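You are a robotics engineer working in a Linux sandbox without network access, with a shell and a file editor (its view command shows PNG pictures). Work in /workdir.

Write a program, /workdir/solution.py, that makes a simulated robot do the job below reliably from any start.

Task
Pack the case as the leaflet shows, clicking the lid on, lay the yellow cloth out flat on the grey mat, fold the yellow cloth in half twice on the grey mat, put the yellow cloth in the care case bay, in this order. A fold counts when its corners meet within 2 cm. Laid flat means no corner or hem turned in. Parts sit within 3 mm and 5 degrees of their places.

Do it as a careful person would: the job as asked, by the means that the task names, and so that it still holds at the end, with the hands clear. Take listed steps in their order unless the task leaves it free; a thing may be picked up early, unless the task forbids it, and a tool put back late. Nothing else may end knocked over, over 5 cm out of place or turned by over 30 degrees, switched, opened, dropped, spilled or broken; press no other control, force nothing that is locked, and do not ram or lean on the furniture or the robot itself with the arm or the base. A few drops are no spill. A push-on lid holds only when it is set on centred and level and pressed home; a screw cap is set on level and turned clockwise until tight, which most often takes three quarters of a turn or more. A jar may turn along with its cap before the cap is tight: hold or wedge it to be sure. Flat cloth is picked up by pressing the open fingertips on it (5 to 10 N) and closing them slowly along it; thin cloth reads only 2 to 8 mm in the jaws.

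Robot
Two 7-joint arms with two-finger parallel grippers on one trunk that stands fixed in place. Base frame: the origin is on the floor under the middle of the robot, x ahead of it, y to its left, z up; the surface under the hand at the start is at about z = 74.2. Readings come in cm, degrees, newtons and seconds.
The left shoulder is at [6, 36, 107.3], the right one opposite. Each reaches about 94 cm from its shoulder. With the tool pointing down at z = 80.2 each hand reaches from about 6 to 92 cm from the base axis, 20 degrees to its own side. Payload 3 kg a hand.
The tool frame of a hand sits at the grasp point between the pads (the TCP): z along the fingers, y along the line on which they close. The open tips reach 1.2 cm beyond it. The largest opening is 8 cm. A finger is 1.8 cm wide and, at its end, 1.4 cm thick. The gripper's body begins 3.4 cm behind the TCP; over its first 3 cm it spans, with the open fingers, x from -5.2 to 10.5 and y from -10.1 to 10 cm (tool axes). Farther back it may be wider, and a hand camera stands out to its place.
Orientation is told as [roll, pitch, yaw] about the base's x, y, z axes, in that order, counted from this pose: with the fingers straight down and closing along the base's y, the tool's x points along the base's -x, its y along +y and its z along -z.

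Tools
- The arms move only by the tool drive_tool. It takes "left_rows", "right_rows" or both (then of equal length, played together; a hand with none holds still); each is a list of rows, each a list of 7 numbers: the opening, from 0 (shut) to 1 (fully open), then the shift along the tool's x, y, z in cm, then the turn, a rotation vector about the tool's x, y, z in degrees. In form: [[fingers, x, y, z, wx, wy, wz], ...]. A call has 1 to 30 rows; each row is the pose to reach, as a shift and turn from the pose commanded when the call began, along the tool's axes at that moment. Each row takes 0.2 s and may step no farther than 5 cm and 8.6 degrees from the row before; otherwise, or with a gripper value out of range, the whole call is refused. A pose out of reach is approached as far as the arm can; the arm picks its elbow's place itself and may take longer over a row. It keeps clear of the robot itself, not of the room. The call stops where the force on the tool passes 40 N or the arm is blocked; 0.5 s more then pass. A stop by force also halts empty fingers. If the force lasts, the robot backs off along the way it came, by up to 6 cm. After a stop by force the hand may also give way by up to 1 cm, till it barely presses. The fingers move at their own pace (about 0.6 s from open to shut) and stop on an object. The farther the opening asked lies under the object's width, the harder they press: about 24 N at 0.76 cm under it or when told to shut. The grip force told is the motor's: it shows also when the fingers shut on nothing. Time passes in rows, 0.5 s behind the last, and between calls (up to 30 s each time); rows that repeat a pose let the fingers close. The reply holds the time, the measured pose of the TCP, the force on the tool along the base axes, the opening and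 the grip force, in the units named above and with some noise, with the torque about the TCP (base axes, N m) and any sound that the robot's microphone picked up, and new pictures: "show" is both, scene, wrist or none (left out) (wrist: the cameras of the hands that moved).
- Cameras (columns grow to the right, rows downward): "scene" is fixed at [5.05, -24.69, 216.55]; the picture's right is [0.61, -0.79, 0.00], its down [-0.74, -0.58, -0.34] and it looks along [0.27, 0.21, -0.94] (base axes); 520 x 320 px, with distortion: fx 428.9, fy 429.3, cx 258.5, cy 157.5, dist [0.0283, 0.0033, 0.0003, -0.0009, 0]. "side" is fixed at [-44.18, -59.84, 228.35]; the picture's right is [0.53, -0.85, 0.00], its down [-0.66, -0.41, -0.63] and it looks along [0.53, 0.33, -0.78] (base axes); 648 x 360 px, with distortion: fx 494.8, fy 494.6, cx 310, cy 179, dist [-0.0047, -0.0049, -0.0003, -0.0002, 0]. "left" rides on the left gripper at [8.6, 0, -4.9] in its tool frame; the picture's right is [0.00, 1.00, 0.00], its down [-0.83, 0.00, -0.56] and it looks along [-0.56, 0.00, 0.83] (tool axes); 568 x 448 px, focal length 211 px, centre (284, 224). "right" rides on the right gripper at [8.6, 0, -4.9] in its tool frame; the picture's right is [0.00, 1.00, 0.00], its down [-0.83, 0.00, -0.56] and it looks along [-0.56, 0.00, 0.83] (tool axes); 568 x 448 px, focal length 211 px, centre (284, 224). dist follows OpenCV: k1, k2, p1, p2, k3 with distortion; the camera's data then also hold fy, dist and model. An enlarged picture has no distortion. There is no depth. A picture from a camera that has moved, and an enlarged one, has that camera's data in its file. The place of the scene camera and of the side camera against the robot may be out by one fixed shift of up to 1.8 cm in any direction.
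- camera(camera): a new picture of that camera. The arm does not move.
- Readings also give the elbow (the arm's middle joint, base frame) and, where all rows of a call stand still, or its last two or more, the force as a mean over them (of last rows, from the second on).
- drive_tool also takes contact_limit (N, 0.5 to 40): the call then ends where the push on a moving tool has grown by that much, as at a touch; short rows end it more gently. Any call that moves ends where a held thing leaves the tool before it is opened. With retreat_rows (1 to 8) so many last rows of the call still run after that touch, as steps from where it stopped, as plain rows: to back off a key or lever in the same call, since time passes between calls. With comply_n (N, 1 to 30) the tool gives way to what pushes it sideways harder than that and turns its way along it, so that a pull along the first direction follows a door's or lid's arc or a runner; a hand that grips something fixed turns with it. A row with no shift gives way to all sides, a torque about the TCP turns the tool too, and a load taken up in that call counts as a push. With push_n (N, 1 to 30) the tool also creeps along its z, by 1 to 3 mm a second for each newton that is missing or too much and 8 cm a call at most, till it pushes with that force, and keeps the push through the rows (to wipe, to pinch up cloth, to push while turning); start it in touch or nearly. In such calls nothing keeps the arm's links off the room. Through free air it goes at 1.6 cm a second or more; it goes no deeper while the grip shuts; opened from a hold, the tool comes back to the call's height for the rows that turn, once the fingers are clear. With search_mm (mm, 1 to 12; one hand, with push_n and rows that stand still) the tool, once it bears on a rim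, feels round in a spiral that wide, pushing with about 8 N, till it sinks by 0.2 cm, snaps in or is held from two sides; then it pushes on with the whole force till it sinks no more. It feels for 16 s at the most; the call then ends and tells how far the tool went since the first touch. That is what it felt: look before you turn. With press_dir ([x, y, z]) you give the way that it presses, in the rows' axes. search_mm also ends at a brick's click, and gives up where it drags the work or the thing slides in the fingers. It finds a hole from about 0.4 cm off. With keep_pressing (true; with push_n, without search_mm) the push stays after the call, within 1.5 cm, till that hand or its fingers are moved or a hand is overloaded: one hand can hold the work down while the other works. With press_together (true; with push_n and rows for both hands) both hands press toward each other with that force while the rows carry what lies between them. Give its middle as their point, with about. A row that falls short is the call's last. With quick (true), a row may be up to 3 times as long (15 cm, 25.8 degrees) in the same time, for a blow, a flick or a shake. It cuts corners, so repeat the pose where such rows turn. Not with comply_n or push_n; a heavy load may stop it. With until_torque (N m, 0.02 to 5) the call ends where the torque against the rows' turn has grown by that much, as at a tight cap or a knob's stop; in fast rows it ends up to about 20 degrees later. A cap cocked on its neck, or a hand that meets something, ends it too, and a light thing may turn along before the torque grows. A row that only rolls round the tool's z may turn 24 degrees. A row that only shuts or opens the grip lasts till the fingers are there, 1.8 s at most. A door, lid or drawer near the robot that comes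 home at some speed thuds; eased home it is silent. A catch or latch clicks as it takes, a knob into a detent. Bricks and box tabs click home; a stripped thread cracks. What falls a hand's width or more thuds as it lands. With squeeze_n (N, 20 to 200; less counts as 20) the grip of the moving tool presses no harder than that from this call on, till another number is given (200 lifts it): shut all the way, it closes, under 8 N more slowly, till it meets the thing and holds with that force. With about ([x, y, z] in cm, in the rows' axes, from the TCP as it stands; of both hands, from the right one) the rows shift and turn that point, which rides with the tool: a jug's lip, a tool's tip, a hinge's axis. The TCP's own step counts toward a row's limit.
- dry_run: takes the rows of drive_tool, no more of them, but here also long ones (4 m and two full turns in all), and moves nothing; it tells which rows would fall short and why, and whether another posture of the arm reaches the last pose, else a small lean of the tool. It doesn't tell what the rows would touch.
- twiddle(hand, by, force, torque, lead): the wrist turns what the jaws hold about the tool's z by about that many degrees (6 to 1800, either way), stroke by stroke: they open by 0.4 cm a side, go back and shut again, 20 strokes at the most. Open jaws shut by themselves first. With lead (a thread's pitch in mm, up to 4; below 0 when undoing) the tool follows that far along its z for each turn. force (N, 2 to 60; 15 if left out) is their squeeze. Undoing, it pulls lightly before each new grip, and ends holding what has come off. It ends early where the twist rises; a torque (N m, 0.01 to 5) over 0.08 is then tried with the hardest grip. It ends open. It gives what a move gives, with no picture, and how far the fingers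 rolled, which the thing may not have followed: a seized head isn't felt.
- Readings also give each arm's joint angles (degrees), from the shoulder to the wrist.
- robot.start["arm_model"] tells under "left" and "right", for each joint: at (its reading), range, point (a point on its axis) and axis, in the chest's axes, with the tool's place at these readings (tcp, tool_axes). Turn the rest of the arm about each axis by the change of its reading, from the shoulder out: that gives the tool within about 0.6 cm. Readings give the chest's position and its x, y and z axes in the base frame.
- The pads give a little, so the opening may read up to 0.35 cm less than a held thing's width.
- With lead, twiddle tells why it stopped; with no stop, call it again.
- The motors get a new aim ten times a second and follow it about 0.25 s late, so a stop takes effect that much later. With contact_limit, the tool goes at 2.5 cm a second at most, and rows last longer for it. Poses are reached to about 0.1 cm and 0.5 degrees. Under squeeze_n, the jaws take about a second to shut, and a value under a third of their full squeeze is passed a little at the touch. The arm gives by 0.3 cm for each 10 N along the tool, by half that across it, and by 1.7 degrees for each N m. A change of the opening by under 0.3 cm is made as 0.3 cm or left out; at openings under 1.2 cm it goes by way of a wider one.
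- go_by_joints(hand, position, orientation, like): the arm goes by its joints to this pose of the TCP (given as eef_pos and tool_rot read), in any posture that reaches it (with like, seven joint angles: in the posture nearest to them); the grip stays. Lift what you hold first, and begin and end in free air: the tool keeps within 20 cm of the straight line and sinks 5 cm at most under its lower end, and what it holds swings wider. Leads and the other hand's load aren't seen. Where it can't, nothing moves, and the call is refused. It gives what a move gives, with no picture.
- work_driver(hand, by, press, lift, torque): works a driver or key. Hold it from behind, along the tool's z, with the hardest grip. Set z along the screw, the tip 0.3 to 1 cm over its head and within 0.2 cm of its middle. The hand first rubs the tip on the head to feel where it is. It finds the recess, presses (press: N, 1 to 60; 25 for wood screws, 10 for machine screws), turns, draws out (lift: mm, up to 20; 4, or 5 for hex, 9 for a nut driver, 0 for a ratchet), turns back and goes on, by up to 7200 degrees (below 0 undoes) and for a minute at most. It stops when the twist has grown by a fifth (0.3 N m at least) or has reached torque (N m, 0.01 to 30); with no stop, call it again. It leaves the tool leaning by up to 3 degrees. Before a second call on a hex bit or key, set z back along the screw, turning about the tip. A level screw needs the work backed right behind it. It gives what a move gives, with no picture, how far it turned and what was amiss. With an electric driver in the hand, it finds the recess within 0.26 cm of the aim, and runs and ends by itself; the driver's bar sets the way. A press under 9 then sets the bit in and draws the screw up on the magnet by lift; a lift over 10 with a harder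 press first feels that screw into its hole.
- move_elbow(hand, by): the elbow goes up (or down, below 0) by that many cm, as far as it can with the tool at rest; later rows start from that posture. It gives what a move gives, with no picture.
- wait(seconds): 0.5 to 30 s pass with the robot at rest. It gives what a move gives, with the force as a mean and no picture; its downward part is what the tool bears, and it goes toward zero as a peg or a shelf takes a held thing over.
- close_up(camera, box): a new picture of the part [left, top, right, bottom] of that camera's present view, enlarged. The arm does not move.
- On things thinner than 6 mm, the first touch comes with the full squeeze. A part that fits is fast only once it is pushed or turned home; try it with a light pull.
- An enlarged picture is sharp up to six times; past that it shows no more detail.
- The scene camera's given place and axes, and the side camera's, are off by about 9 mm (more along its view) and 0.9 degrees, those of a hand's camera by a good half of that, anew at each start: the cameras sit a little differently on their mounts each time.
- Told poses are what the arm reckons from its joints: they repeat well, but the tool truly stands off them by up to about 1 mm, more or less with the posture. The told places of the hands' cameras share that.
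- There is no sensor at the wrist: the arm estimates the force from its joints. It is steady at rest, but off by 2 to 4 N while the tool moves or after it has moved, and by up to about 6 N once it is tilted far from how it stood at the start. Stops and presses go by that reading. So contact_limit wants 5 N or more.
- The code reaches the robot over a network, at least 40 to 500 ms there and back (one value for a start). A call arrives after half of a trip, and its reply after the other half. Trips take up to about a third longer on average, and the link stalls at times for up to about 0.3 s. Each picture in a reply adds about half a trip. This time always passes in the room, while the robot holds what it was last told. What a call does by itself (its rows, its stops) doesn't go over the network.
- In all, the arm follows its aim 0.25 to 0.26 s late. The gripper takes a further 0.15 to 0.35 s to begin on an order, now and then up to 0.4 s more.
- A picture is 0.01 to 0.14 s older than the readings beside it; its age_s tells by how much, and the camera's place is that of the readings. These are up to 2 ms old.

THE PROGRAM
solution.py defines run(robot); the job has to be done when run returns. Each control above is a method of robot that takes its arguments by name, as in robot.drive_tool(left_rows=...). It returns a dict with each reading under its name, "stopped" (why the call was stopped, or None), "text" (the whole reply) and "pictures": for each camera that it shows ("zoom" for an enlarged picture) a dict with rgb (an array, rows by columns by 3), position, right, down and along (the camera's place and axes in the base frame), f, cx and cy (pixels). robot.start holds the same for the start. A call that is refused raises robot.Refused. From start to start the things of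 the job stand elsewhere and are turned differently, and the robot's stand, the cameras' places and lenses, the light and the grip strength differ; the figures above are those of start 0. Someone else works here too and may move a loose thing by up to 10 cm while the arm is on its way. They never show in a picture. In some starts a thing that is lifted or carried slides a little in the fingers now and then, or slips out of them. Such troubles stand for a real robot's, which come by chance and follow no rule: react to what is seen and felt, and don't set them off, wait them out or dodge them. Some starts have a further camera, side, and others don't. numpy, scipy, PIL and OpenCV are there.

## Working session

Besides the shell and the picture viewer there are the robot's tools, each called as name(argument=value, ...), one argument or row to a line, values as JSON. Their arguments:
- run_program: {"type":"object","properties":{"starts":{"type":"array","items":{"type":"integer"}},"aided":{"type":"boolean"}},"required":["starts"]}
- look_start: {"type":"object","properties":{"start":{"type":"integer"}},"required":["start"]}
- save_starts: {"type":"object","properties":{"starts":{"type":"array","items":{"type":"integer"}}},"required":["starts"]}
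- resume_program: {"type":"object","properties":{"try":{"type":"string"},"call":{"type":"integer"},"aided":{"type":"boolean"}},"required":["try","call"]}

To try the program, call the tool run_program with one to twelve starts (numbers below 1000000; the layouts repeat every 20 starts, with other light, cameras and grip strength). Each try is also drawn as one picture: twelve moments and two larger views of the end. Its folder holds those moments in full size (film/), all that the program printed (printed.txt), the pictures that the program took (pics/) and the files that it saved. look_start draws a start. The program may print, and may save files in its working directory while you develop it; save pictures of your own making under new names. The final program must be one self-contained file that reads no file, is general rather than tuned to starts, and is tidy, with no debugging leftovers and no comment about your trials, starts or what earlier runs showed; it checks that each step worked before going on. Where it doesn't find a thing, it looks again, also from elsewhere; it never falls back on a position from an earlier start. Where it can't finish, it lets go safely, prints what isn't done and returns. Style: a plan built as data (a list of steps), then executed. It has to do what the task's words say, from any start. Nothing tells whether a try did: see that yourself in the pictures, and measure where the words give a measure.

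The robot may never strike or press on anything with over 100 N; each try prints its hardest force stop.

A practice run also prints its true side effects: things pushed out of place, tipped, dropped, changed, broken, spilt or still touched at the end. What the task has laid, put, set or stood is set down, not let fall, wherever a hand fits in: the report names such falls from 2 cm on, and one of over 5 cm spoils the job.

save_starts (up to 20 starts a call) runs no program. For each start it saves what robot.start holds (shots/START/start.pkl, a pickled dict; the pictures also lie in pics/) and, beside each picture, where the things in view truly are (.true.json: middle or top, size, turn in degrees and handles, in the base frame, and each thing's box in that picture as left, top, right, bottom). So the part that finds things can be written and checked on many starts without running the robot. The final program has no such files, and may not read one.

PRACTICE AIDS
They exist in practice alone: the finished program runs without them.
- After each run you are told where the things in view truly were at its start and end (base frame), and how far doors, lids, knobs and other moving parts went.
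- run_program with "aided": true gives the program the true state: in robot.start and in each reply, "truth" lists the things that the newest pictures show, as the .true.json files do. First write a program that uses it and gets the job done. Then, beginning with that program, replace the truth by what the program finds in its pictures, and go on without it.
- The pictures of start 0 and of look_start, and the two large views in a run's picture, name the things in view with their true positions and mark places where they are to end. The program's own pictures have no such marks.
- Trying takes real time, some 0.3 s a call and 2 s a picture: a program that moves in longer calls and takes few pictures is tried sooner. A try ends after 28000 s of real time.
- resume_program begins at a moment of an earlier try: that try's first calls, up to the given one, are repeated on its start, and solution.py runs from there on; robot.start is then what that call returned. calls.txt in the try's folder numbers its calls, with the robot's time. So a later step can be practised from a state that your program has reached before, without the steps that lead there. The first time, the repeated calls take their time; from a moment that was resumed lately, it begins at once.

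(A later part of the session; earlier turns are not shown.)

```bash
cd /workdir; ls runs/002_start0 runs/002_start0/*/; cat runs/002_start0/calls.txt; head -c 1500 runs/002_start0/printed.txt
```

```text
runs/002_start0:
calls.txt
film
film.png
pics
printed.txt
solution.py

runs/002_start0/film/:
00_0s.png
01_0s.png
02_0s.png
03_6s.png
04_6s.png
05_6s.png
06_6s.png
07_6s.png
08_6s.png
09_7s.png
10_7s.png
11_7s.png

runs/002_start0/pics/:
000_left.json
000_left.png
000_right.json
000_right.png
000_scene.json
000_scene.png
000_side.json
000_side.png
002_right.json
002_right.png
003_zoom.json
003_zoom.png
005_right.json
005_right.png
006_zoom.json
006_zoom.png
009_left.json
009_left.png
010_zoom.json
010_zoom.png
011_zoom.json
011_zoom.png
1 1.9 s drive_tool
2 2.1 s camera
3 2.4 s close_up
4 4.2 s drive_tool
5 4.3 s camera
6 4.6 s close_up
7 6.2 s drive_tool
8 6.4 s camera
9 6.6 s close_up
10 6.9 s close_up
{'polish bottle': {'name': 'polish bottle', 'centre': [37.8, 37.2, 78.4], 'size': [3.4, 3.4, 8.7], 'yaw': -79.0, 'tilt': 0, 'foot_top_z': [74.0, 82.7]}, 'wax tin': {'name': 'wax tin', 'centre': [44.9, 41.0, 75.8], 'size': [5.0, 5.0, 3.6], 'yaw': 169.0, 'tilt': 0, 'foot_top_z': [74.0, 77.6]}, 'rouge stick': {'name': 'rouge stick', 'centre': [46.4, 23.5, 77.0], 'size': [2.3, 2.3, 6.1], 'yaw': -100.0, 'tilt': 0, 'foot_top_z': [74.0, 80.1]}, 'wax brush': {'name': 'wax brush', 'centre': [54.3, 19.7, 77.8], 'size': [2.3, 2.3, 7.6], 'yaw': 28.0, 'tilt': 0, 'foot_top_z': [74.0, 81.6]}, 'red lid': {'name': 'red lid', 'centre': [35.2, 18.0, 74.6], 'size': [5.4, 5.4, 1.3], 'yaw': -126.0, 'tilt': 0, 'foot_top_z': [74.0, 75.3]}, 'yellow cloth': {'name': 'yellow cloth', 'centre': [58.6, 31.5, 75.8], 'corners': [[49.2, 24.4, 74.6], [62.1, 17.9, 74.3], [69.1, 23.7, 74.1], [56.3, 44.0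, 76.7]], 'top_z': 79.9, 'own_corners': [[55.6, 42.4, 74.1], [55.5, 33.3, 74.1], [69.1, 23.7, 74.1], [48.5, 27.6, 74.1]], 'lies_open': 0.3}, 'grey mat': {'name': 'grey mat', 'top': [51.0, -3.5, 74.2], 'size': [36.0, 36.0], 'yaw': -90.0}, 'care case bay': {'name': 'care case bay', 'top': [44.1, -36.0, 74.6], 'size': [22.6, 19.6], 'yaw': -90.0}, 'pine care case': {'name': 'pine care case', 'centre': [48.0, -36.0, 75.7], 'size': [24.0, 29.0, 3.4], 'yaw': -90.0, 'tilt': 0, 'foot_top_z': [74.0, 77.4]}, 'leaflet': {'name': 'leaflet', 'centre': [79.4, -28.9, 87.3], 'size': [42.0, 19.3, 26.5], 'yaw': -107.0, 'tilt': 0, '
```

View /workdir/runs/002_start0/pics/003_zoom.png

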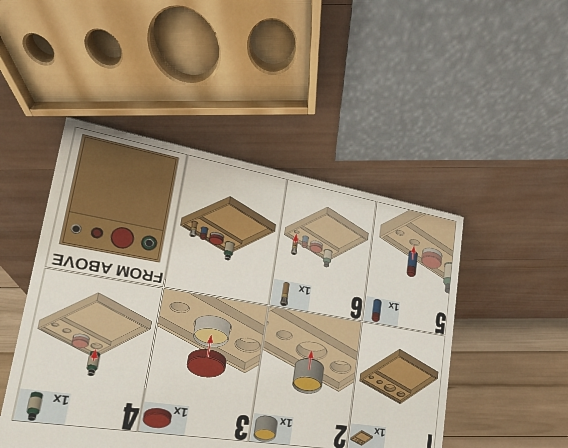

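View /workdir/runs/002_start0/pics/005_right.png

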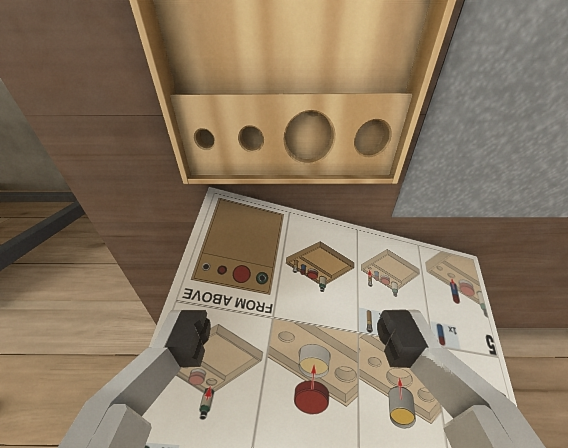

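View /workdir/runs/002_start0/pics/010_zoom.png

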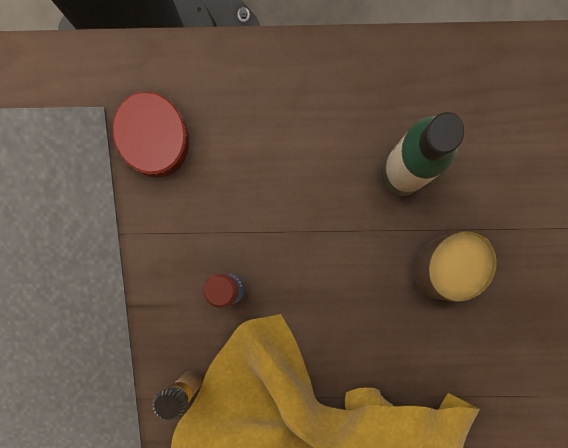

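View /workdir/runs/002_start0/pics/011_zoom.png

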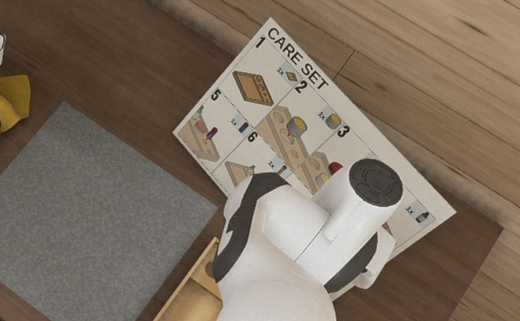

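View /workdir/runs/002_start0/film.png

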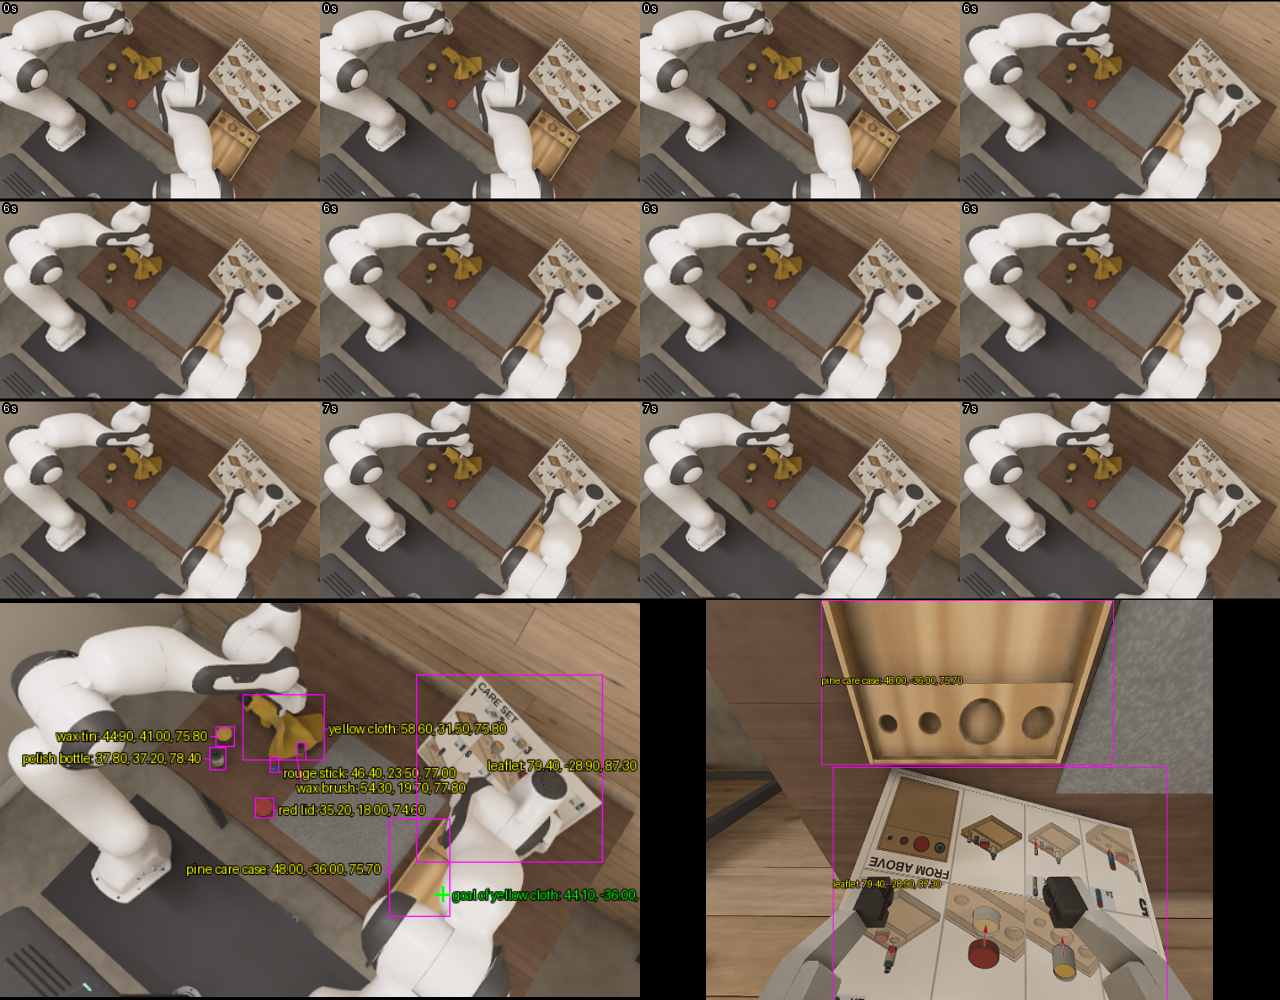

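```bash
cd /workdir; cat > dev/util.py <<'EOF'
import numpy as np, cv2, pickle, json, glob
def load_start(s):
    d=pickle.load(open(f'/workdir/shots/{s}/start.pkl','rb'))
    th={}
    for f in glob.glob(f'/workdir/shots/{s}/pics/*.true.json'):
        for t in json.load(open(f))['things']: th[t['name']]=t
    return d,th
def load_pic(path):
    path=path.replace('.png','').replace('.json','')
    p=json.load(open(path+'.json'))
    for k in('position','right','down','along'): p[k]=np.array(p[k],float)
    p['rgb']=cv2.imread(path+'.png')[:,:,::-1].copy()
    return p
def proj(p,X):
    d=np.asarray(X,float)-p['position']
    z=d@p['along']; x=d@p['right']/z; y=d@p['down']/z
    if 'dist' in p:
        k1,k2,p1,p2,k3=p['dist']; r2=x*x+y*y; k=1+k1*r2+k2*r2*r2+k3*r2**3
        x,y=x*k+2*p1*x*y+p2*(r2+2*x*x),y*k+p1*(r2+2*y*y)+2*p2*x*y
    return np.stack([p['cx']+p['f']*x,p['cy']+p.get('fy',p['f'])*y],-1)
def ortho(p,c,half,res,z):
    n=int(2*half*res); a=half-(np.arange(n)+.5)/res
    X,Y=np.meshgrid(c[0]+a,c[1]+a,indexing='ij')
    uv=proj(p,np.stack([X,Y,np.full_like(X,z)],-1)).astype(np.float32)-0.5
    return cv2.remap(p['rgb'],uv[...,0],uv[...,1],cv2.INTER_CUBIC)
def mosaic(ims,cols,path,labels=None):
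    ims=[np.ascontiguousarray(i) for i in ims]
    h=max(i.shape[0] for i in ims); w=max(i.shape[1] for i in ims)
    rows=(len(ims)+cols-1)//cols; M=np.zeros((rows*h,cols*w,3),np.uint8)
    for k,i in enumerate(ims):
        if i.ndim==2: i=np.dstack([i]*3)
        if labels is not None: i=i.copy(); cv2.putText(i,str(labels[k]),(3,14),0,0.5,(0,255,255),1)
        M[k//cols*h:k//cols*h+i.shape[0],k%cols*w:k%cols*w+i.shape[1]]=i
    cv2.imwrite(path,M[:,:,::-1])
EOF
cd dev; python3 -c "
from util import *
ims=[];im2=[]
for s in range(20):
    d,th=load_start(s); c=th['yellow cloth']['centre']
    o=ortho(d['pictures']['left'],c,18,7.5,75)
    for i,k in enumerate(th['yellow cloth']['own_corners']):
        q=(int((c[1]+18-k[1])*7.5),int((c[0]+18-k[0])*7.5)); cv2.circle(o,q,2,(255,0,0),-1); cv2.putText(o,str(i),q,0,0.4,(0,0,255))
    ims.append(o)
    c=th['pine care case']['centre']
    im2.append(ortho(d['pictures']['scene'],[c[0]+17,c[1]],36,3.4,77))
mosaic(ims,5,'../v/a.png',range(20)); mosaic(im2,5,'../v/b.png',range(20))
"
```

```text
(no output)
```

View /workdir/v/a.png

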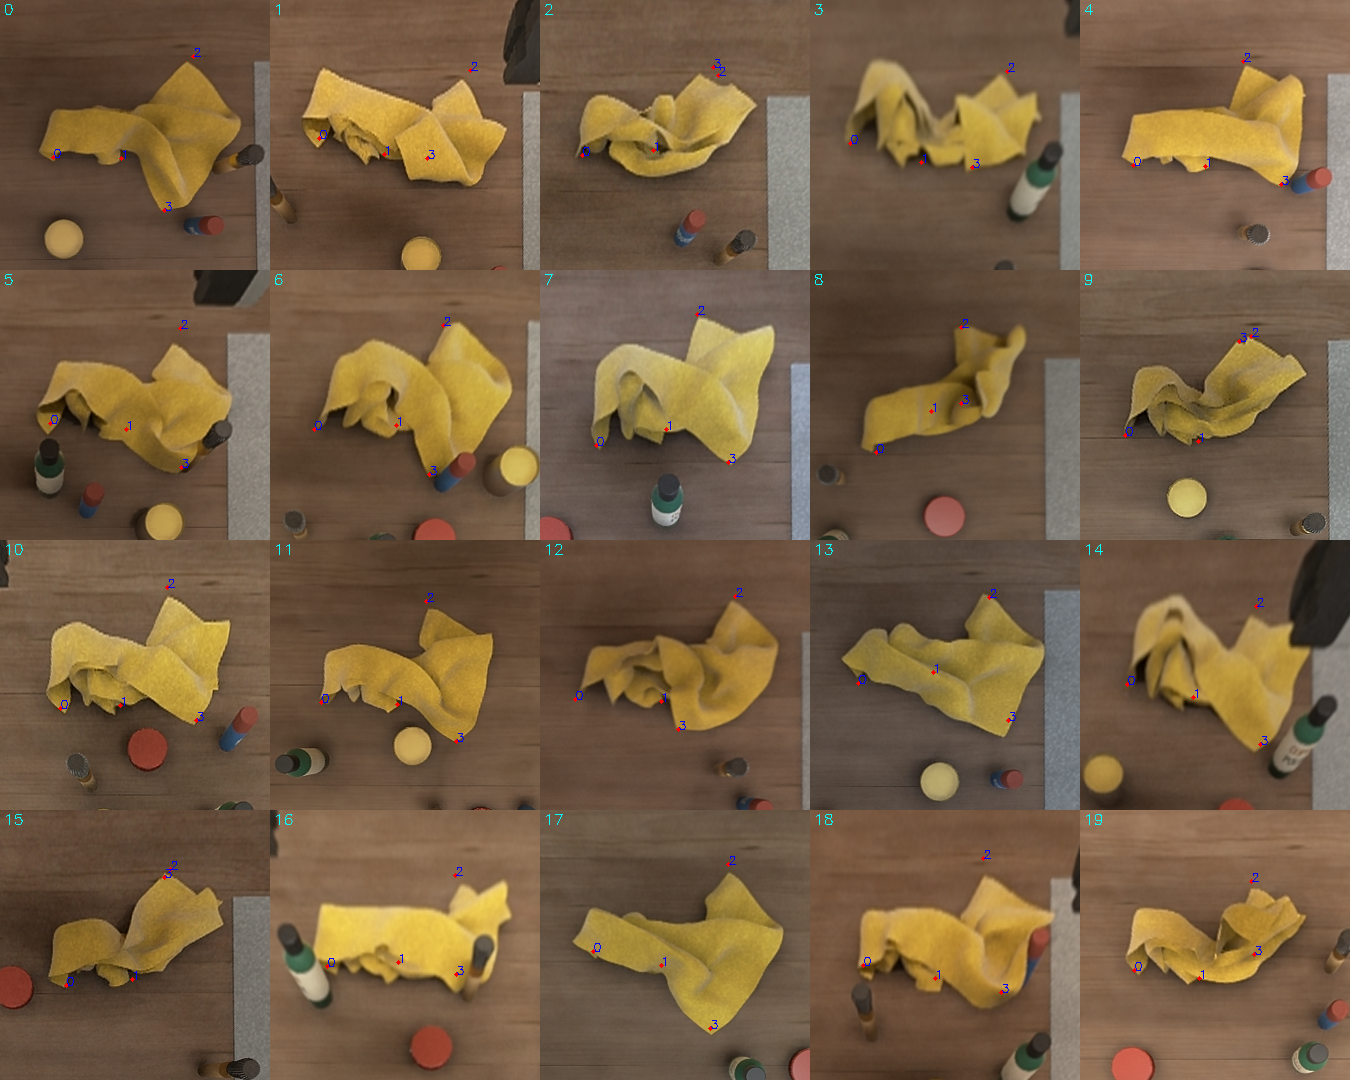

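View /workdir/v/b.png

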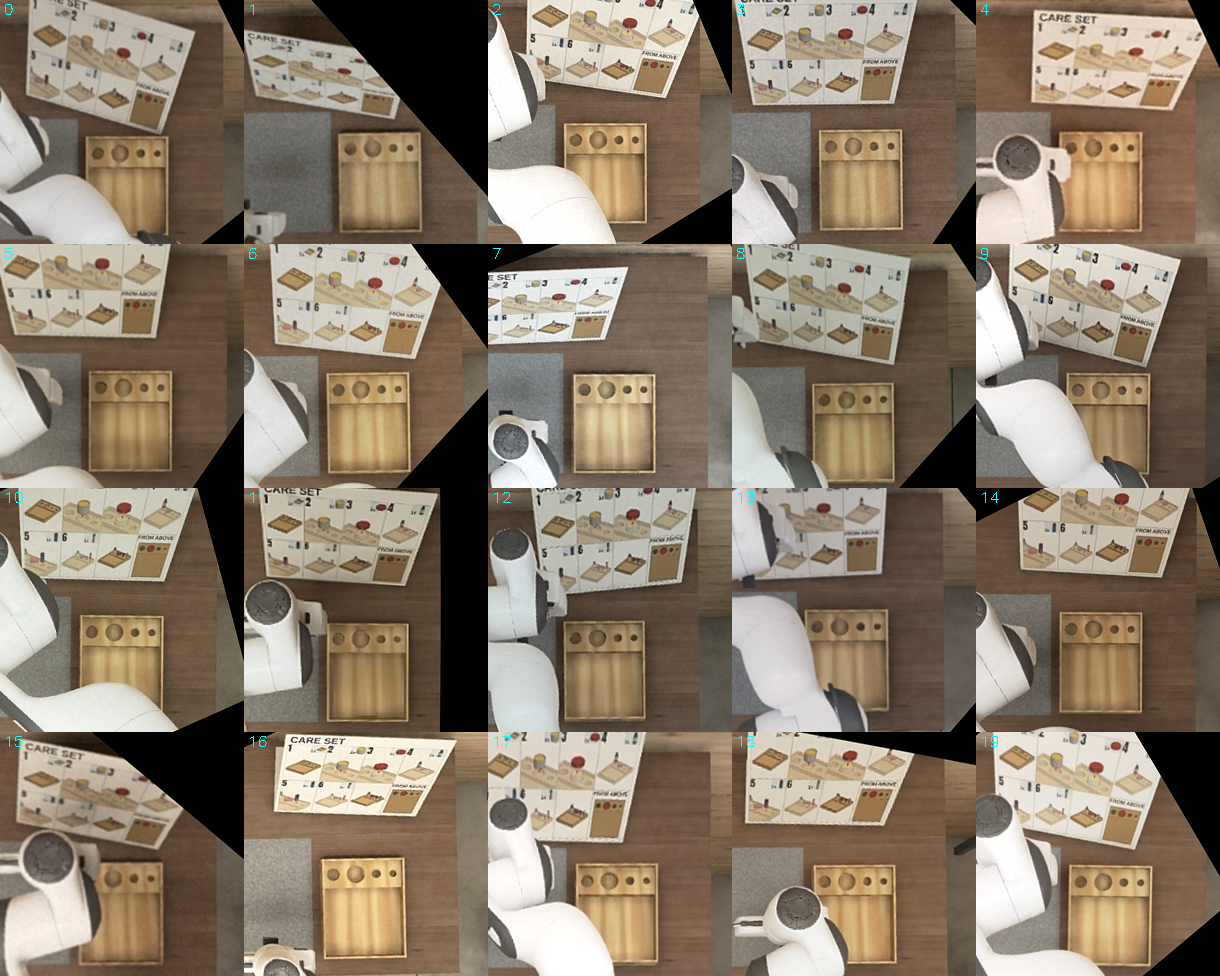

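```bash
cd /workdir; cat > dev/base1.py <<'EOF'
import numpy as np, cv2, pickle, json, time
from scipy.spatial.transform import Rotation as Rot
R0=np.diag([-1.,1.,-1.])
HANDS=('left','right')
def ori(roll=0,pitch=0,yaw=0):
    return Rot.from_euler('xyz',[roll,pitch,yaw],degrees=True).as_matrix()@R0
class Bot:
    def __init__(s,robot):
        s.r=robot; s.last=robot.start
        s.g={h:(1.0 if s.last[h+'_width']>7.8 else (0.0 if s.last[h+'_grasp_force']>5 else s.last[h+'_width']/8)) for h in HANDS}
    def p(s,h): return np.array(s.last[h+'_eef_pos'],float)
    def R(s,h): return ori(*s.last[h+'_tool_rot'])
    def w(s,h): return s.last[h+'_width']
    def F(s,h): return np.array(s.last[h+'_contact_force'])
    def play(s,tracks,**kw):
        """tracks: hand -> list of (p,R,g)"""
        n=len(next(iter(tracks.values())))
        base={h:(s.p(h),s.R(h)) for h in tracks}
        for i in range(0,n,30):
            a={}
            for h,t in tracks.items():
                p0,Q=base[h]
                a[h+'_rows']=[[float(np.clip(g,0,1)),*map(float,Q.T@(p-p0)),*map(float,Rot.from_matrix(Q.T@R).as_rotvec(degrees=True))] for p,R,g in t[i:i+30]]
                base[h]=t[i:i+30][-1][:2]; s.g[h]=t[i:i+30][-1][2]
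            o=s.r.drive_tool(**a,**kw); s.last=o
            if o['stopped']:
                print('  stopped:',o['stopped']); break
        return o
    def go(s,way,step=4.0,hold=0,turn=8.0,**kw):
        """way: hand -> list of waypoints (p,R,g), None keeps"""
        cur={h:(s.p(h),s.R(h),s.g[h]) for h in way}; tr={h:[] for h in way}
        for k in range(len(next(iter(way.values())))):
            nxt={h:tuple(c if v is None else (np.array(v,float) if j<2 else v) for j,(c,v) in enumerate(zip(cur[h],way[h][k]))) for h in way}
            w={h:Rot.from_matrix(cur[h][1].T@nxt[h][1]).as_rotvec(degrees=True) for h in way}
            n=max(1,*(int(np.ceil(max(np.linalg.norm(nxt[h][0]-cur[h][0])/step,np.linalg.norm(w[h])/turn))) for h in way))
            for h in way:
                for i in range(1,n+1):
                    t=i/n; tr[h].append((cur[h][0]*(1-t)+nxt[h][0]*t,cur[h][1]@Rot.from_rotvec(w[h]*t,degrees=True).as_matrix(),nxt[h][2]))
            cur=nxt
        for h in way: tr[h]+=[tr[h][-1]]*hold
        return s.play(tr,**kw)
    def move(s,h,p=None,R=None,g=None,**kw): return s.go({h:[(p,R,g)]},**kw)
    def st(s,h,tag=''):
        o=s.last; print(tag,h,'t',o['clock'],o[h+'_eef_pos'],o[h+'_tool_rot'],'F',o[h+'_contact_force'],'w',o[h+'_width'],o[h+'_grasp_force'],[l for l in o['text'].split('\n') if not l.startswith(('left_','right_','chest','clock','left joints','right joints'))])
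    def cam(s,c):
        o=s.r.camera(camera=c); s.truth=o.get('truth'); return o['pictures'][c]
    def cloth(s,c='scene'):
        s.cam(c)
        for t in s.truth:
            if t['name']=='yellow cloth': print('   cloth',t['own_corners'],t['lies_open'],t['top_z']); return np.array(t['own_corners'])
    def pinch(s,h,xy,yaw,z=74.0,open_=3.0,n=6,push=7):
        R=ori(0,0,yaw)
        s.move(h,[*xy,z+9],R,open_/8); s.move(h,[*xy,z+2.0],R,step=2)
        s.move(h,[*xy,z+0.8],R,step=0.3,contact_limit=6); s.st(h,'touch')
        rows=[[open_/8*(1-i/n),0,0,0,0,0,0] for i in range(0,n+1)]+[[0,0,0,0,0,0,0]]*2
        s.last=s.r.drive_tool(**{h+'_rows':rows},push_n=push); s.g[h]=0; s.st(h,'pinched')
EOF
cat dev/base1.py > solution.py; cat >> solution.py <<'EOF'
def run(robot):
    b=Bot(robot); t0=time.time()
    c=b.cloth('left')
    b.move('right',[45,-35,100],ori(0,0,0))
    b.pinch('left',c[2][:2]+[-1.8,-0.3],0)
    b.cam('left'); print(time.time()-t0)
    b.move('left',b.p('left')+[0,0,6],step=1.5); b.st('left'); b.cloth('left')
    b.move('left',[60,15,120],step=3); b.st('left'); b.cloth()
    b.move('left',[55,0,120],step=3); b.st('left'); b.cloth()
    b.move('right',[45,-35,105],ori(70,0,0)); b.st('right'); b.cloth('right')
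    b.cloth('side'); print(time.time()-t0)
EOF
```

```text
(no output)
```

run_program(
  starts=[13],
  aided=true,
)

```text
start 13: the program ran to its end; ended at 26 s after 16 calls; force stops 0; side effects: care cloth is still touched; picture: runs/003_start13/film.png
truly, at the start (base frame, cm): polish bottle middle [32.5, 25.7, 78.4], turned 39.0 degrees; wax tin middle [42.6, 24.5, 75.8], turned -93.0 degrees; rouge stick middle [42.9, 16.0, 77.0], turned -110.0 degrees; wax brush middle [37.6, 39.8, 77.8], turned 138.0 degrees; red lid middle [32.1, 14.4, 74.6], turned -24.0 degrees; yellow cloth middle [58.2, 23.9, 75.8], its own corners [[57.1, 35.4, 74.1], [58.5, 25.4, 74.1], [68.5, 18.0, 74.1], [52.2, 15.5, 74.2]], 31% lying open; grey mat top [51.0, -8.5, 74.2], turned -90.0 degrees; care case bay top [44.1, -41.0, 74.6], turned -90.0 degrees; leaflet middle [82.8, -30.1, 87.3], turned -88.0 degrees; pine care case middle [48.0, -41.0, 75.7], turned -90.0 degrees
truly, at the end (base frame, cm): polish bottle middle [32.5, 25.7, 78.4], turned 39.0 degrees; wax tin middle [42.6, 24.5, 75.8], turned -93.0 degrees; rouge stick middle [42.9, 16.0, 77.0], turned -110.0 degrees; wax brush middle [37.6, 39.8, 77.8], turned 138.0 degrees; red lid middle [32.1, 14.4, 74.6], turned -24.0 degrees; yellow cloth middle [51.0, 0.0, 102.1], its own corners [[54.4, 4.6, 86.5], [54.1, -2.7, 95.2], [56.6, -0.1, 119.9], [54.2, -2.7, 94.8]], 12% lying open; grey mat top [51.0, -8.5, 74.2], turned -90.0 degrees; care case bay top [44.1, -41.0, 74.6], turned -90.0 degrees; pine care case middle [48.0, -41.0, 75.7], turned -90.0 degrees; leaflet middle [82.8, -30.1, 87.3], turned -88.0 degrees
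   cloth [[57.1, 35.4, 74.1], [58.5, 25.4, 74.1], [68.5, 18.0, 74.1], [52.2, 15.5, 74.2]] 0.31 80.1
  stopped: stopped in row 5 (left hand): the force on the tool changed by as much as was asked; the commanded pose now lies on the row's line, as far along as the tool got
touch left t 8.6 [66.69, 17.65, 75.32] [0.2, -0.3, 0.0] F [1.4, 0.6, 0.5] w 3.02 0.1 ["stopped in row 5 (left hand): the force on the tool changed by as much as was asked; the commanded pose now lies on the row's line, as far along as the tool got"]
pinched left t 12.8 [66.77, 17.71, 75.3] [-0.2, -0.2, -0.2] F [-0.6, 0.3, 8.4] w 0.2 38.2 []
15.434827089309692
 left t 14.8 [66.7, 17.69, 80.89] [0.0, -0.1, -0.2] F [1.1, -0.2, -0.3] w 0.2 37.8 []
   cloth [[57.0, 35.4, 74.1], [58.5, 25.4, 74.1], [68.4, 17.7, 80.8], [52.2, 15.5, 74.2]] 0.3 80.8
 left t 19.0 [60.1, 15.05, 120.08] [0.0, -0.2, -0.1] F [0.6, 1.2, 0.3] w 0.2 37.6 []
   cloth [[56.8, 21.6, 86.7], [60.3, 14.8, 95.1], [61.7, 15.0, 119.9], [60.5, 14.9, 95.0]] 0.12 119.9
 left t 21.4 [55.03, -0.05, 120.01] [0.0, -0.2, -0.1] F [2.4, 0.5, 0.2] w 0.2 38.1 []
   cloth [[54.3, 3.9, 86.4], [54.1, -2.7, 95.2], [56.6, -0.1, 119.9], [54.3, -2.7, 94.8]] 0.12 119.9
 right t 24.7 [45.07, -35.0, 105.03] [69.9, -0.1, -0.1] F [0.4, -0.1, -0.4] w 8.0 0.0 []
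   cloth [[54.5, 4.8, 86.6], [54.5, -2.6, 95.2], [56.6, -0.1, 119.9], [54.7, -2.6, 94.8]] 0.12 119.9
   cloth [[54.4, 4.2, 86.5], [53.8, -2.9, 95.1], [56.6, -0.1, 119.9], [54.0, -2.9, 94.8]] 0.12 119.9
38.528783321380615
```

```bash
cd /workdir; ls runs/*start13/pics | grep png
```

```text
000_left.png
000_right.png
000_scene.png
000_side.png
001_left.png
009_left.png
011_left.png
014_scene.png
016_scene.png
018_right.png
019_side.png
```

```bash
cd /workdir/dev; python3 -c "
from util import *
r='../runs/003_start13/pics/'
mosaic([load_pic(r+n)['rgb'] for n in ['009_left','011_left','018_right','019_side']],2,'../v/a.png')
"
```

```text
(no output)
```

View /workdir/v/a.png

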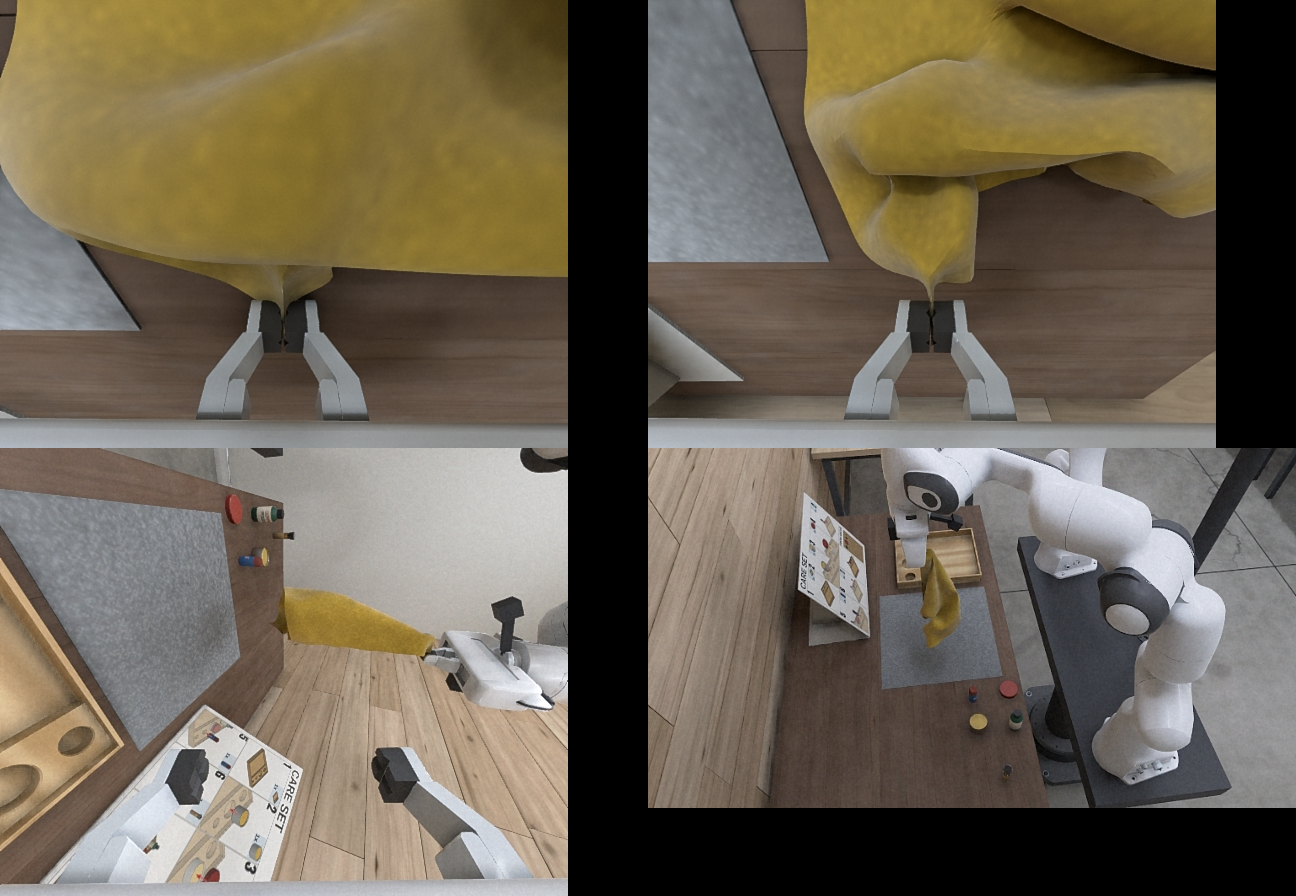

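```bash
cd /workdir; cat >> dev/base1.py <<'EOF'
    def top(s,h,c,tag='',H=42):
        R=ori(0,25,0); cam=np.array([c[0]-3,c[1],74.2+H])
        s.move(h,cam-R@np.array([8.6,0,-4.9]),R)
        p=s.cam(h); d=np.array([c[0],c[1],74.2])-p['position']
        u=p['cx']+p['f']*(d@p['right'])/(d@p['along']); v=p['cy']+p['f']*(d@p['down'])/(d@p['along'])
        k=24*p['f']/H
        z=s.r.close_up(camera=h,box=[int(u-k*1.268),int(v-k),int(u+k*1.268),int(v+k)])
        cl=[t for t in z['truth'] if t['name']=='yellow cloth'][0]
        s.n=getattr(s,'n',0)+1
        pickle.dump((z['pictures']['zoom'],cl,c,tag),open(f'top{s.n:02d}.pkl','wb'))
        print('   top',s.n,tag,cl['own_corners'],cl['lies_open'],cl['top_z'])
        return np.array(cl['own_corners'])
    def park(s,h,M):
        s.move(h,[s.p(h)[0],s.p(h)[1],max(s.p(h)[2],92)]); s.move(h,[48,M[1]+(36 if h=='left' else -36),100],ori(0,0,0))
    def release(s,h,o=3.0):
        s.move(h,g=o/8,hold=2); s.move(h,s.p(h)+[0,0,8],step=2)
EOF
cat > dev/tops.py <<'EOF'
import sys,glob
from util import *
ims=[];lab=[]
res=float(sys.argv[1]); cols=int(sys.argv[2])
for r in sys.argv[3:]:
  for f in sorted(glob.glob(f'/workdir/runs/{r}*/top*.pkl')):
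    p,cl,c,tag=pickle.load(open(f,'rb'))
    o=ortho(p,c,22,res,74.4)
    for i,k in enumerate(cl['own_corners']):
        q=(int((c[1]+22-k[1])*res),int((c[0]+22-k[0])*res)); cv2.circle(o,q,2,(255,0,0),-1); cv2.putText(o,str(i),q,0,0.4,(0,0,255))
    ims.append(o); lab.append(f.split('/')[-2][:3]+' '+f[-6:-4]+' '+tag)
mosaic(ims,cols,'/workdir/v/a.png',lab)
EOF
cat dev/base1.py > solution.py; cat >> solution.py <<'EOF'
def run(robot):
    b=Bot(robot); M=np.array([51,-8.5])
    b.park('right',M)
    b.move('left',[M[0],M[1]-17,112]); b.move('left',hold=4)
    b.go({'left':[([M[0],M[1]-17,107],None,None),([M[0],M[1]+17,76.5],None,None)]},step=2)
    b.release('left'); b.park('left',M)
    c=b.top('right',M,'kite')
    d=c[2]-c[0]; d/=np.linalg.norm(d); yaw=np.degrees(np.arctan2(d[1],d[0]))-90
    b.pinch('right',(c[0]+1.8*d)[:2],yaw,74.2); b.pinch('left',(c[2]-1.8*d)[:2],yaw,74.2)
    R=ori()
    b.go({'left':[([M[0]+10,M[1]+15.5,98],R,None)],'right':[([M[0]+10,M[1]-15.5,98],R,None)]},step=2,hold=4); b.st('left'); b.st('right'); b.cloth('side')
    b.go({'left':[([M[0]+10,M[1]+15.5,91],R,None),([M[0]-8,M[1]+15.5,76.5],R,None)],'right':[([M[0]+10,M[1]-15.5,91],R,None),([M[0]-8,M[1]-15.5,76.5],R,None)]},step=2)
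    b.release('left'); b.release('right'); b.park('left',M)
    c=b.top('right',M,'tri')
EOF
```

```text
(no output)
```

resume_program(
  try="003_start13",
  call=13,
  aided=true,
)

```text
start 13: the program ran to its end; ended at 88 s after 32 calls; force stops 0; side effects: none; picture: runs/004_start13/film.png
truly, at the start (base frame, cm): polish bottle middle [32.5, 25.7, 78.4], turned 39.0 degrees; wax tin middle [42.6, 24.5, 75.8], turned -93.0 degrees; rouge stick middle [42.9, 16.0, 77.0], turned -110.0 degrees; wax brush middle [37.6, 39.8, 77.8], turned 138.0 degrees; red lid middle [32.1, 14.4, 74.6], turned -24.0 degrees; yellow cloth middle [58.2, 23.9, 75.8], its own corners [[57.1, 35.4, 74.1], [58.5, 25.4, 74.1], [68.5, 18.0, 74.1], [52.2, 15.5, 74.2]], 31% lying open; grey mat top [51.0, -8.5, 74.2], turned -90.0 degrees; care case bay top [44.1, -41.0, 74.6], turned -90.0 degrees; leaflet middle [82.8, -30.1, 87.3], turned -88.0 degrees; pine care case middle [48.0, -41.0, 75.7], turned -90.0 degrees
truly, at the end (base frame, cm): polish bottle middle [32.5, 25.7, 78.4], turned 39.0 degrees; wax tin middle [42.6, 24.5, 75.8], turned -93.0 degrees; rouge stick middle [42.9, 16.0, 77.0], turned -111.0 degrees; wax brush middle [37.6, 39.8, 77.8], turned 138.0 degrees; red lid middle [32.1, 14.4, 74.6], turned -24.0 degrees; yellow cloth middle [45.3, -10.6, 75.0], its own corners [[45.8, -25.9, 74.3], [53.8, -13.7, 74.2], [35.3, 4.9, 74.7], [51.5, -11.3, 74.3]], 38% lying open; grey mat top [51.0, -8.5, 74.2], turned -90.0 degrees; care case bay top [44.1, -41.0, 74.6], turned -90.0 degrees; leaflet middle [82.8, -30.1, 87.3], turned -88.0 degrees
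   top 1 kite [[52.1, -20.6, 74.3], [46.9, -16.5, 75.9], [52.0, 10.9, 75.4], [45.8, -17.2, 75.4]] 0.33 77.8
  stopped: stopped in row 4 (right hand): the force on the tool changed by as much as was asked; the commanded pose now lies on the row's line, as far along as the tool got
touch right t 51.0 [52.09, -18.89, 75.63] [0.1, 0.0, 0.2] F [-0.2, -0.1, 2.3] w 3.02 0.1 ["stopped in row 4 (right hand): the force on the tool changed by as much as was asked; the commanded pose now lies on the row's line, as far along as the tool got"]
pinched right t 54.8 [52.13, -18.75, 75.62] [-0.1, -0.2, 0.2] F [-2.1, 1.1, 8.4] w 0.2 38.1 []
  stopped: stopped in row 5 (left hand): the force on the tool changed by as much as was asked; the commanded pose now lies on the row's line, as far along as the tool got
touch left t 60.5 [52.05, 9.21, 75.54] [-0.3, 0.3, 0.2] F [0.9, 0.2, 0.7] w 3.0 0.0 ["stopped in row 5 (left hand): the force on the tool changed by as much as was asked; the commanded pose now lies on the row's line, as far along as the tool got"]
pinched left t 64.7 [52.13, 9.11, 75.53] [-0.3, -0.1, 0.4] F [1.1, 1.4, 7.1] w 0.15 38.0 []
 left t 68.9 [61.11, 6.97, 97.61] [0.1, 0.5, 0.0] F [2.1, 0.7, -0.1] w 0.15 38.8 []
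 right t 68.9 [60.96, -24.03, 97.96] [-0.2, -0.1, 0.2] F [-1.1, -0.1, -0.4] w 0.2 38.6 []
   cloth [[62.0, -25.8, 96.6], [54.7, -14.2, 81.8], [61.5, 6.9, 96.3], [52.1, -11.6, 79.2]] 0.24 98.3
   top 2 tri [[45.8, -25.9, 74.3], [53.8, -13.7, 74.2], [35.3, 4.9, 74.7], [51.5, -11.3, 74.3]] 0.38 77.3
```

```bash
cd /workdir/dev; python3 tops.py 12 2 004
```

```text
(no output)
```

View /workdir/v/a.png

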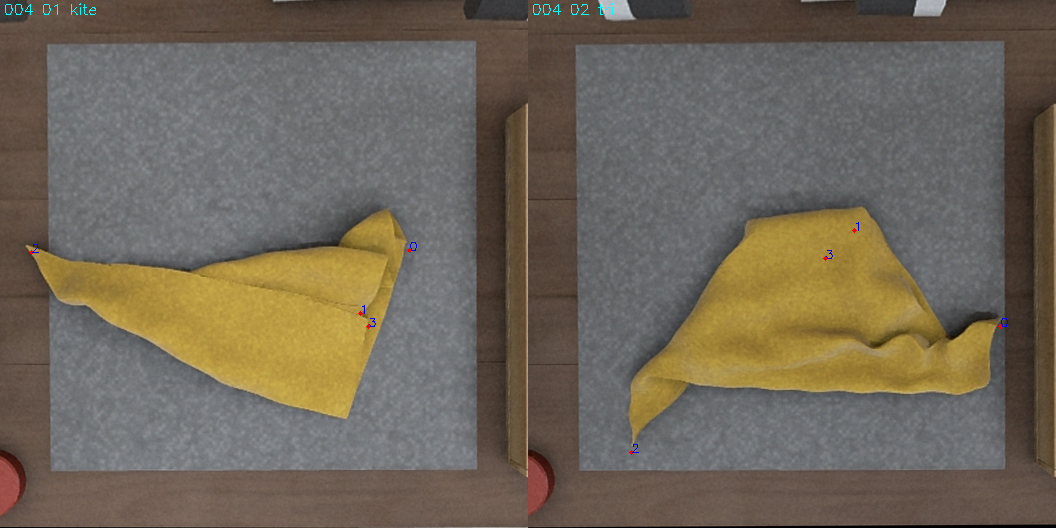

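```bash
cd /workdir; which gcc g++ cc clang; python3 -c "import numba" ; cat >> dev/base1.py <<'EOF'
    def tc(s,tag=''):
        for t in s.last['truth']:
            if t['name']=='yellow cloth': print('   ',tag,'t',s.last['clock'],'real',round(time.time()-T0),t['own_corners'],t['lies_open'],t['top_z']); return np.array(t['own_corners'])
    def thing(s,n):
        return [t for t in s.last['truth'] if t['name']==n][0]
T0=time.time()
EOF
sed -i "s/print('  stopped:',o\['stopped'\]); break/print('  stopped:',o['stopped'][:70]) if 'as was asked' not in o['stopped'] else 0; break/; s/,\[l for l in o\['text'\].split('\\\\n') if not l.startswith((/,[l[:60] for l in o['text'].split('\\\\n') if not l.startswith(('stopped',/" dev/base1.py
cat dev/base1.py > solution.py; cat >> solution.py <<'EOF'
def run(robot):
    b=Bot(robot); M=np.array(b.thing('grey mat')['top'][:2])
    c=b.tc('start')
    b.move('right',[M[0]-5,M[1]-36,100],ori(70,0,0))
    d=np.array([-0.97,-0.25,0])
    b.pinch('left',(c[2]+2.2*d)[:2],-75); b.tc('pinched')
    b.move('left',b.p('left')+[0,0,6],step=2)
    b.move('left',[M[0]+4,M[1]+25,118],step=4); b.tc('up')
    b.move('left',[M[0],M[1]+2,118],ori(0,0,-90),step=3,hold=5); b.tc('hang'); b.cam('right')
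    b.move('left',None,ori(0,0,0),step=3,hold=5); b.tc('hang'); b.cam('right')
    b.move('left',[M[0],M[1]-17,112],ori(0,0,-90),hold=3); b.tc('pre')
    b.go({'left':[([M[0],M[1]-17,108],None,None),([M[0],M[1]-5,101],None,None),([M[0],M[1]+10,88],None,None),([M[0],M[1]+17,76.5],None,None)]},step=2); b.tc('laid')
    b.release('left'); b.tc('released')
    b.top('left',M,'kite')
EOF
```

```text
which: no gcc in (/usr/local/sbin:/usr/local/bin:/usr/sbin:/usr/bin:/sbin:/bin)
which: no g++ in (/usr/local/sbin:/usr/local/bin:/usr/sbin:/usr/bin:/sbin:/bin)
which: no cc in (/usr/local/sbin:/usr/local/bin:/usr/sbin:/usr/bin:/sbin:/bin)
which: no clang in (/usr/local/sbin:/usr/local/bin:/usr/sbin:/usr/bin:/sbin:/bin)
Traceback (most recent call last):
  File "<string>", line 1, in <module>
    import numba
ModuleNotFoundError: No module named 'numba'
```

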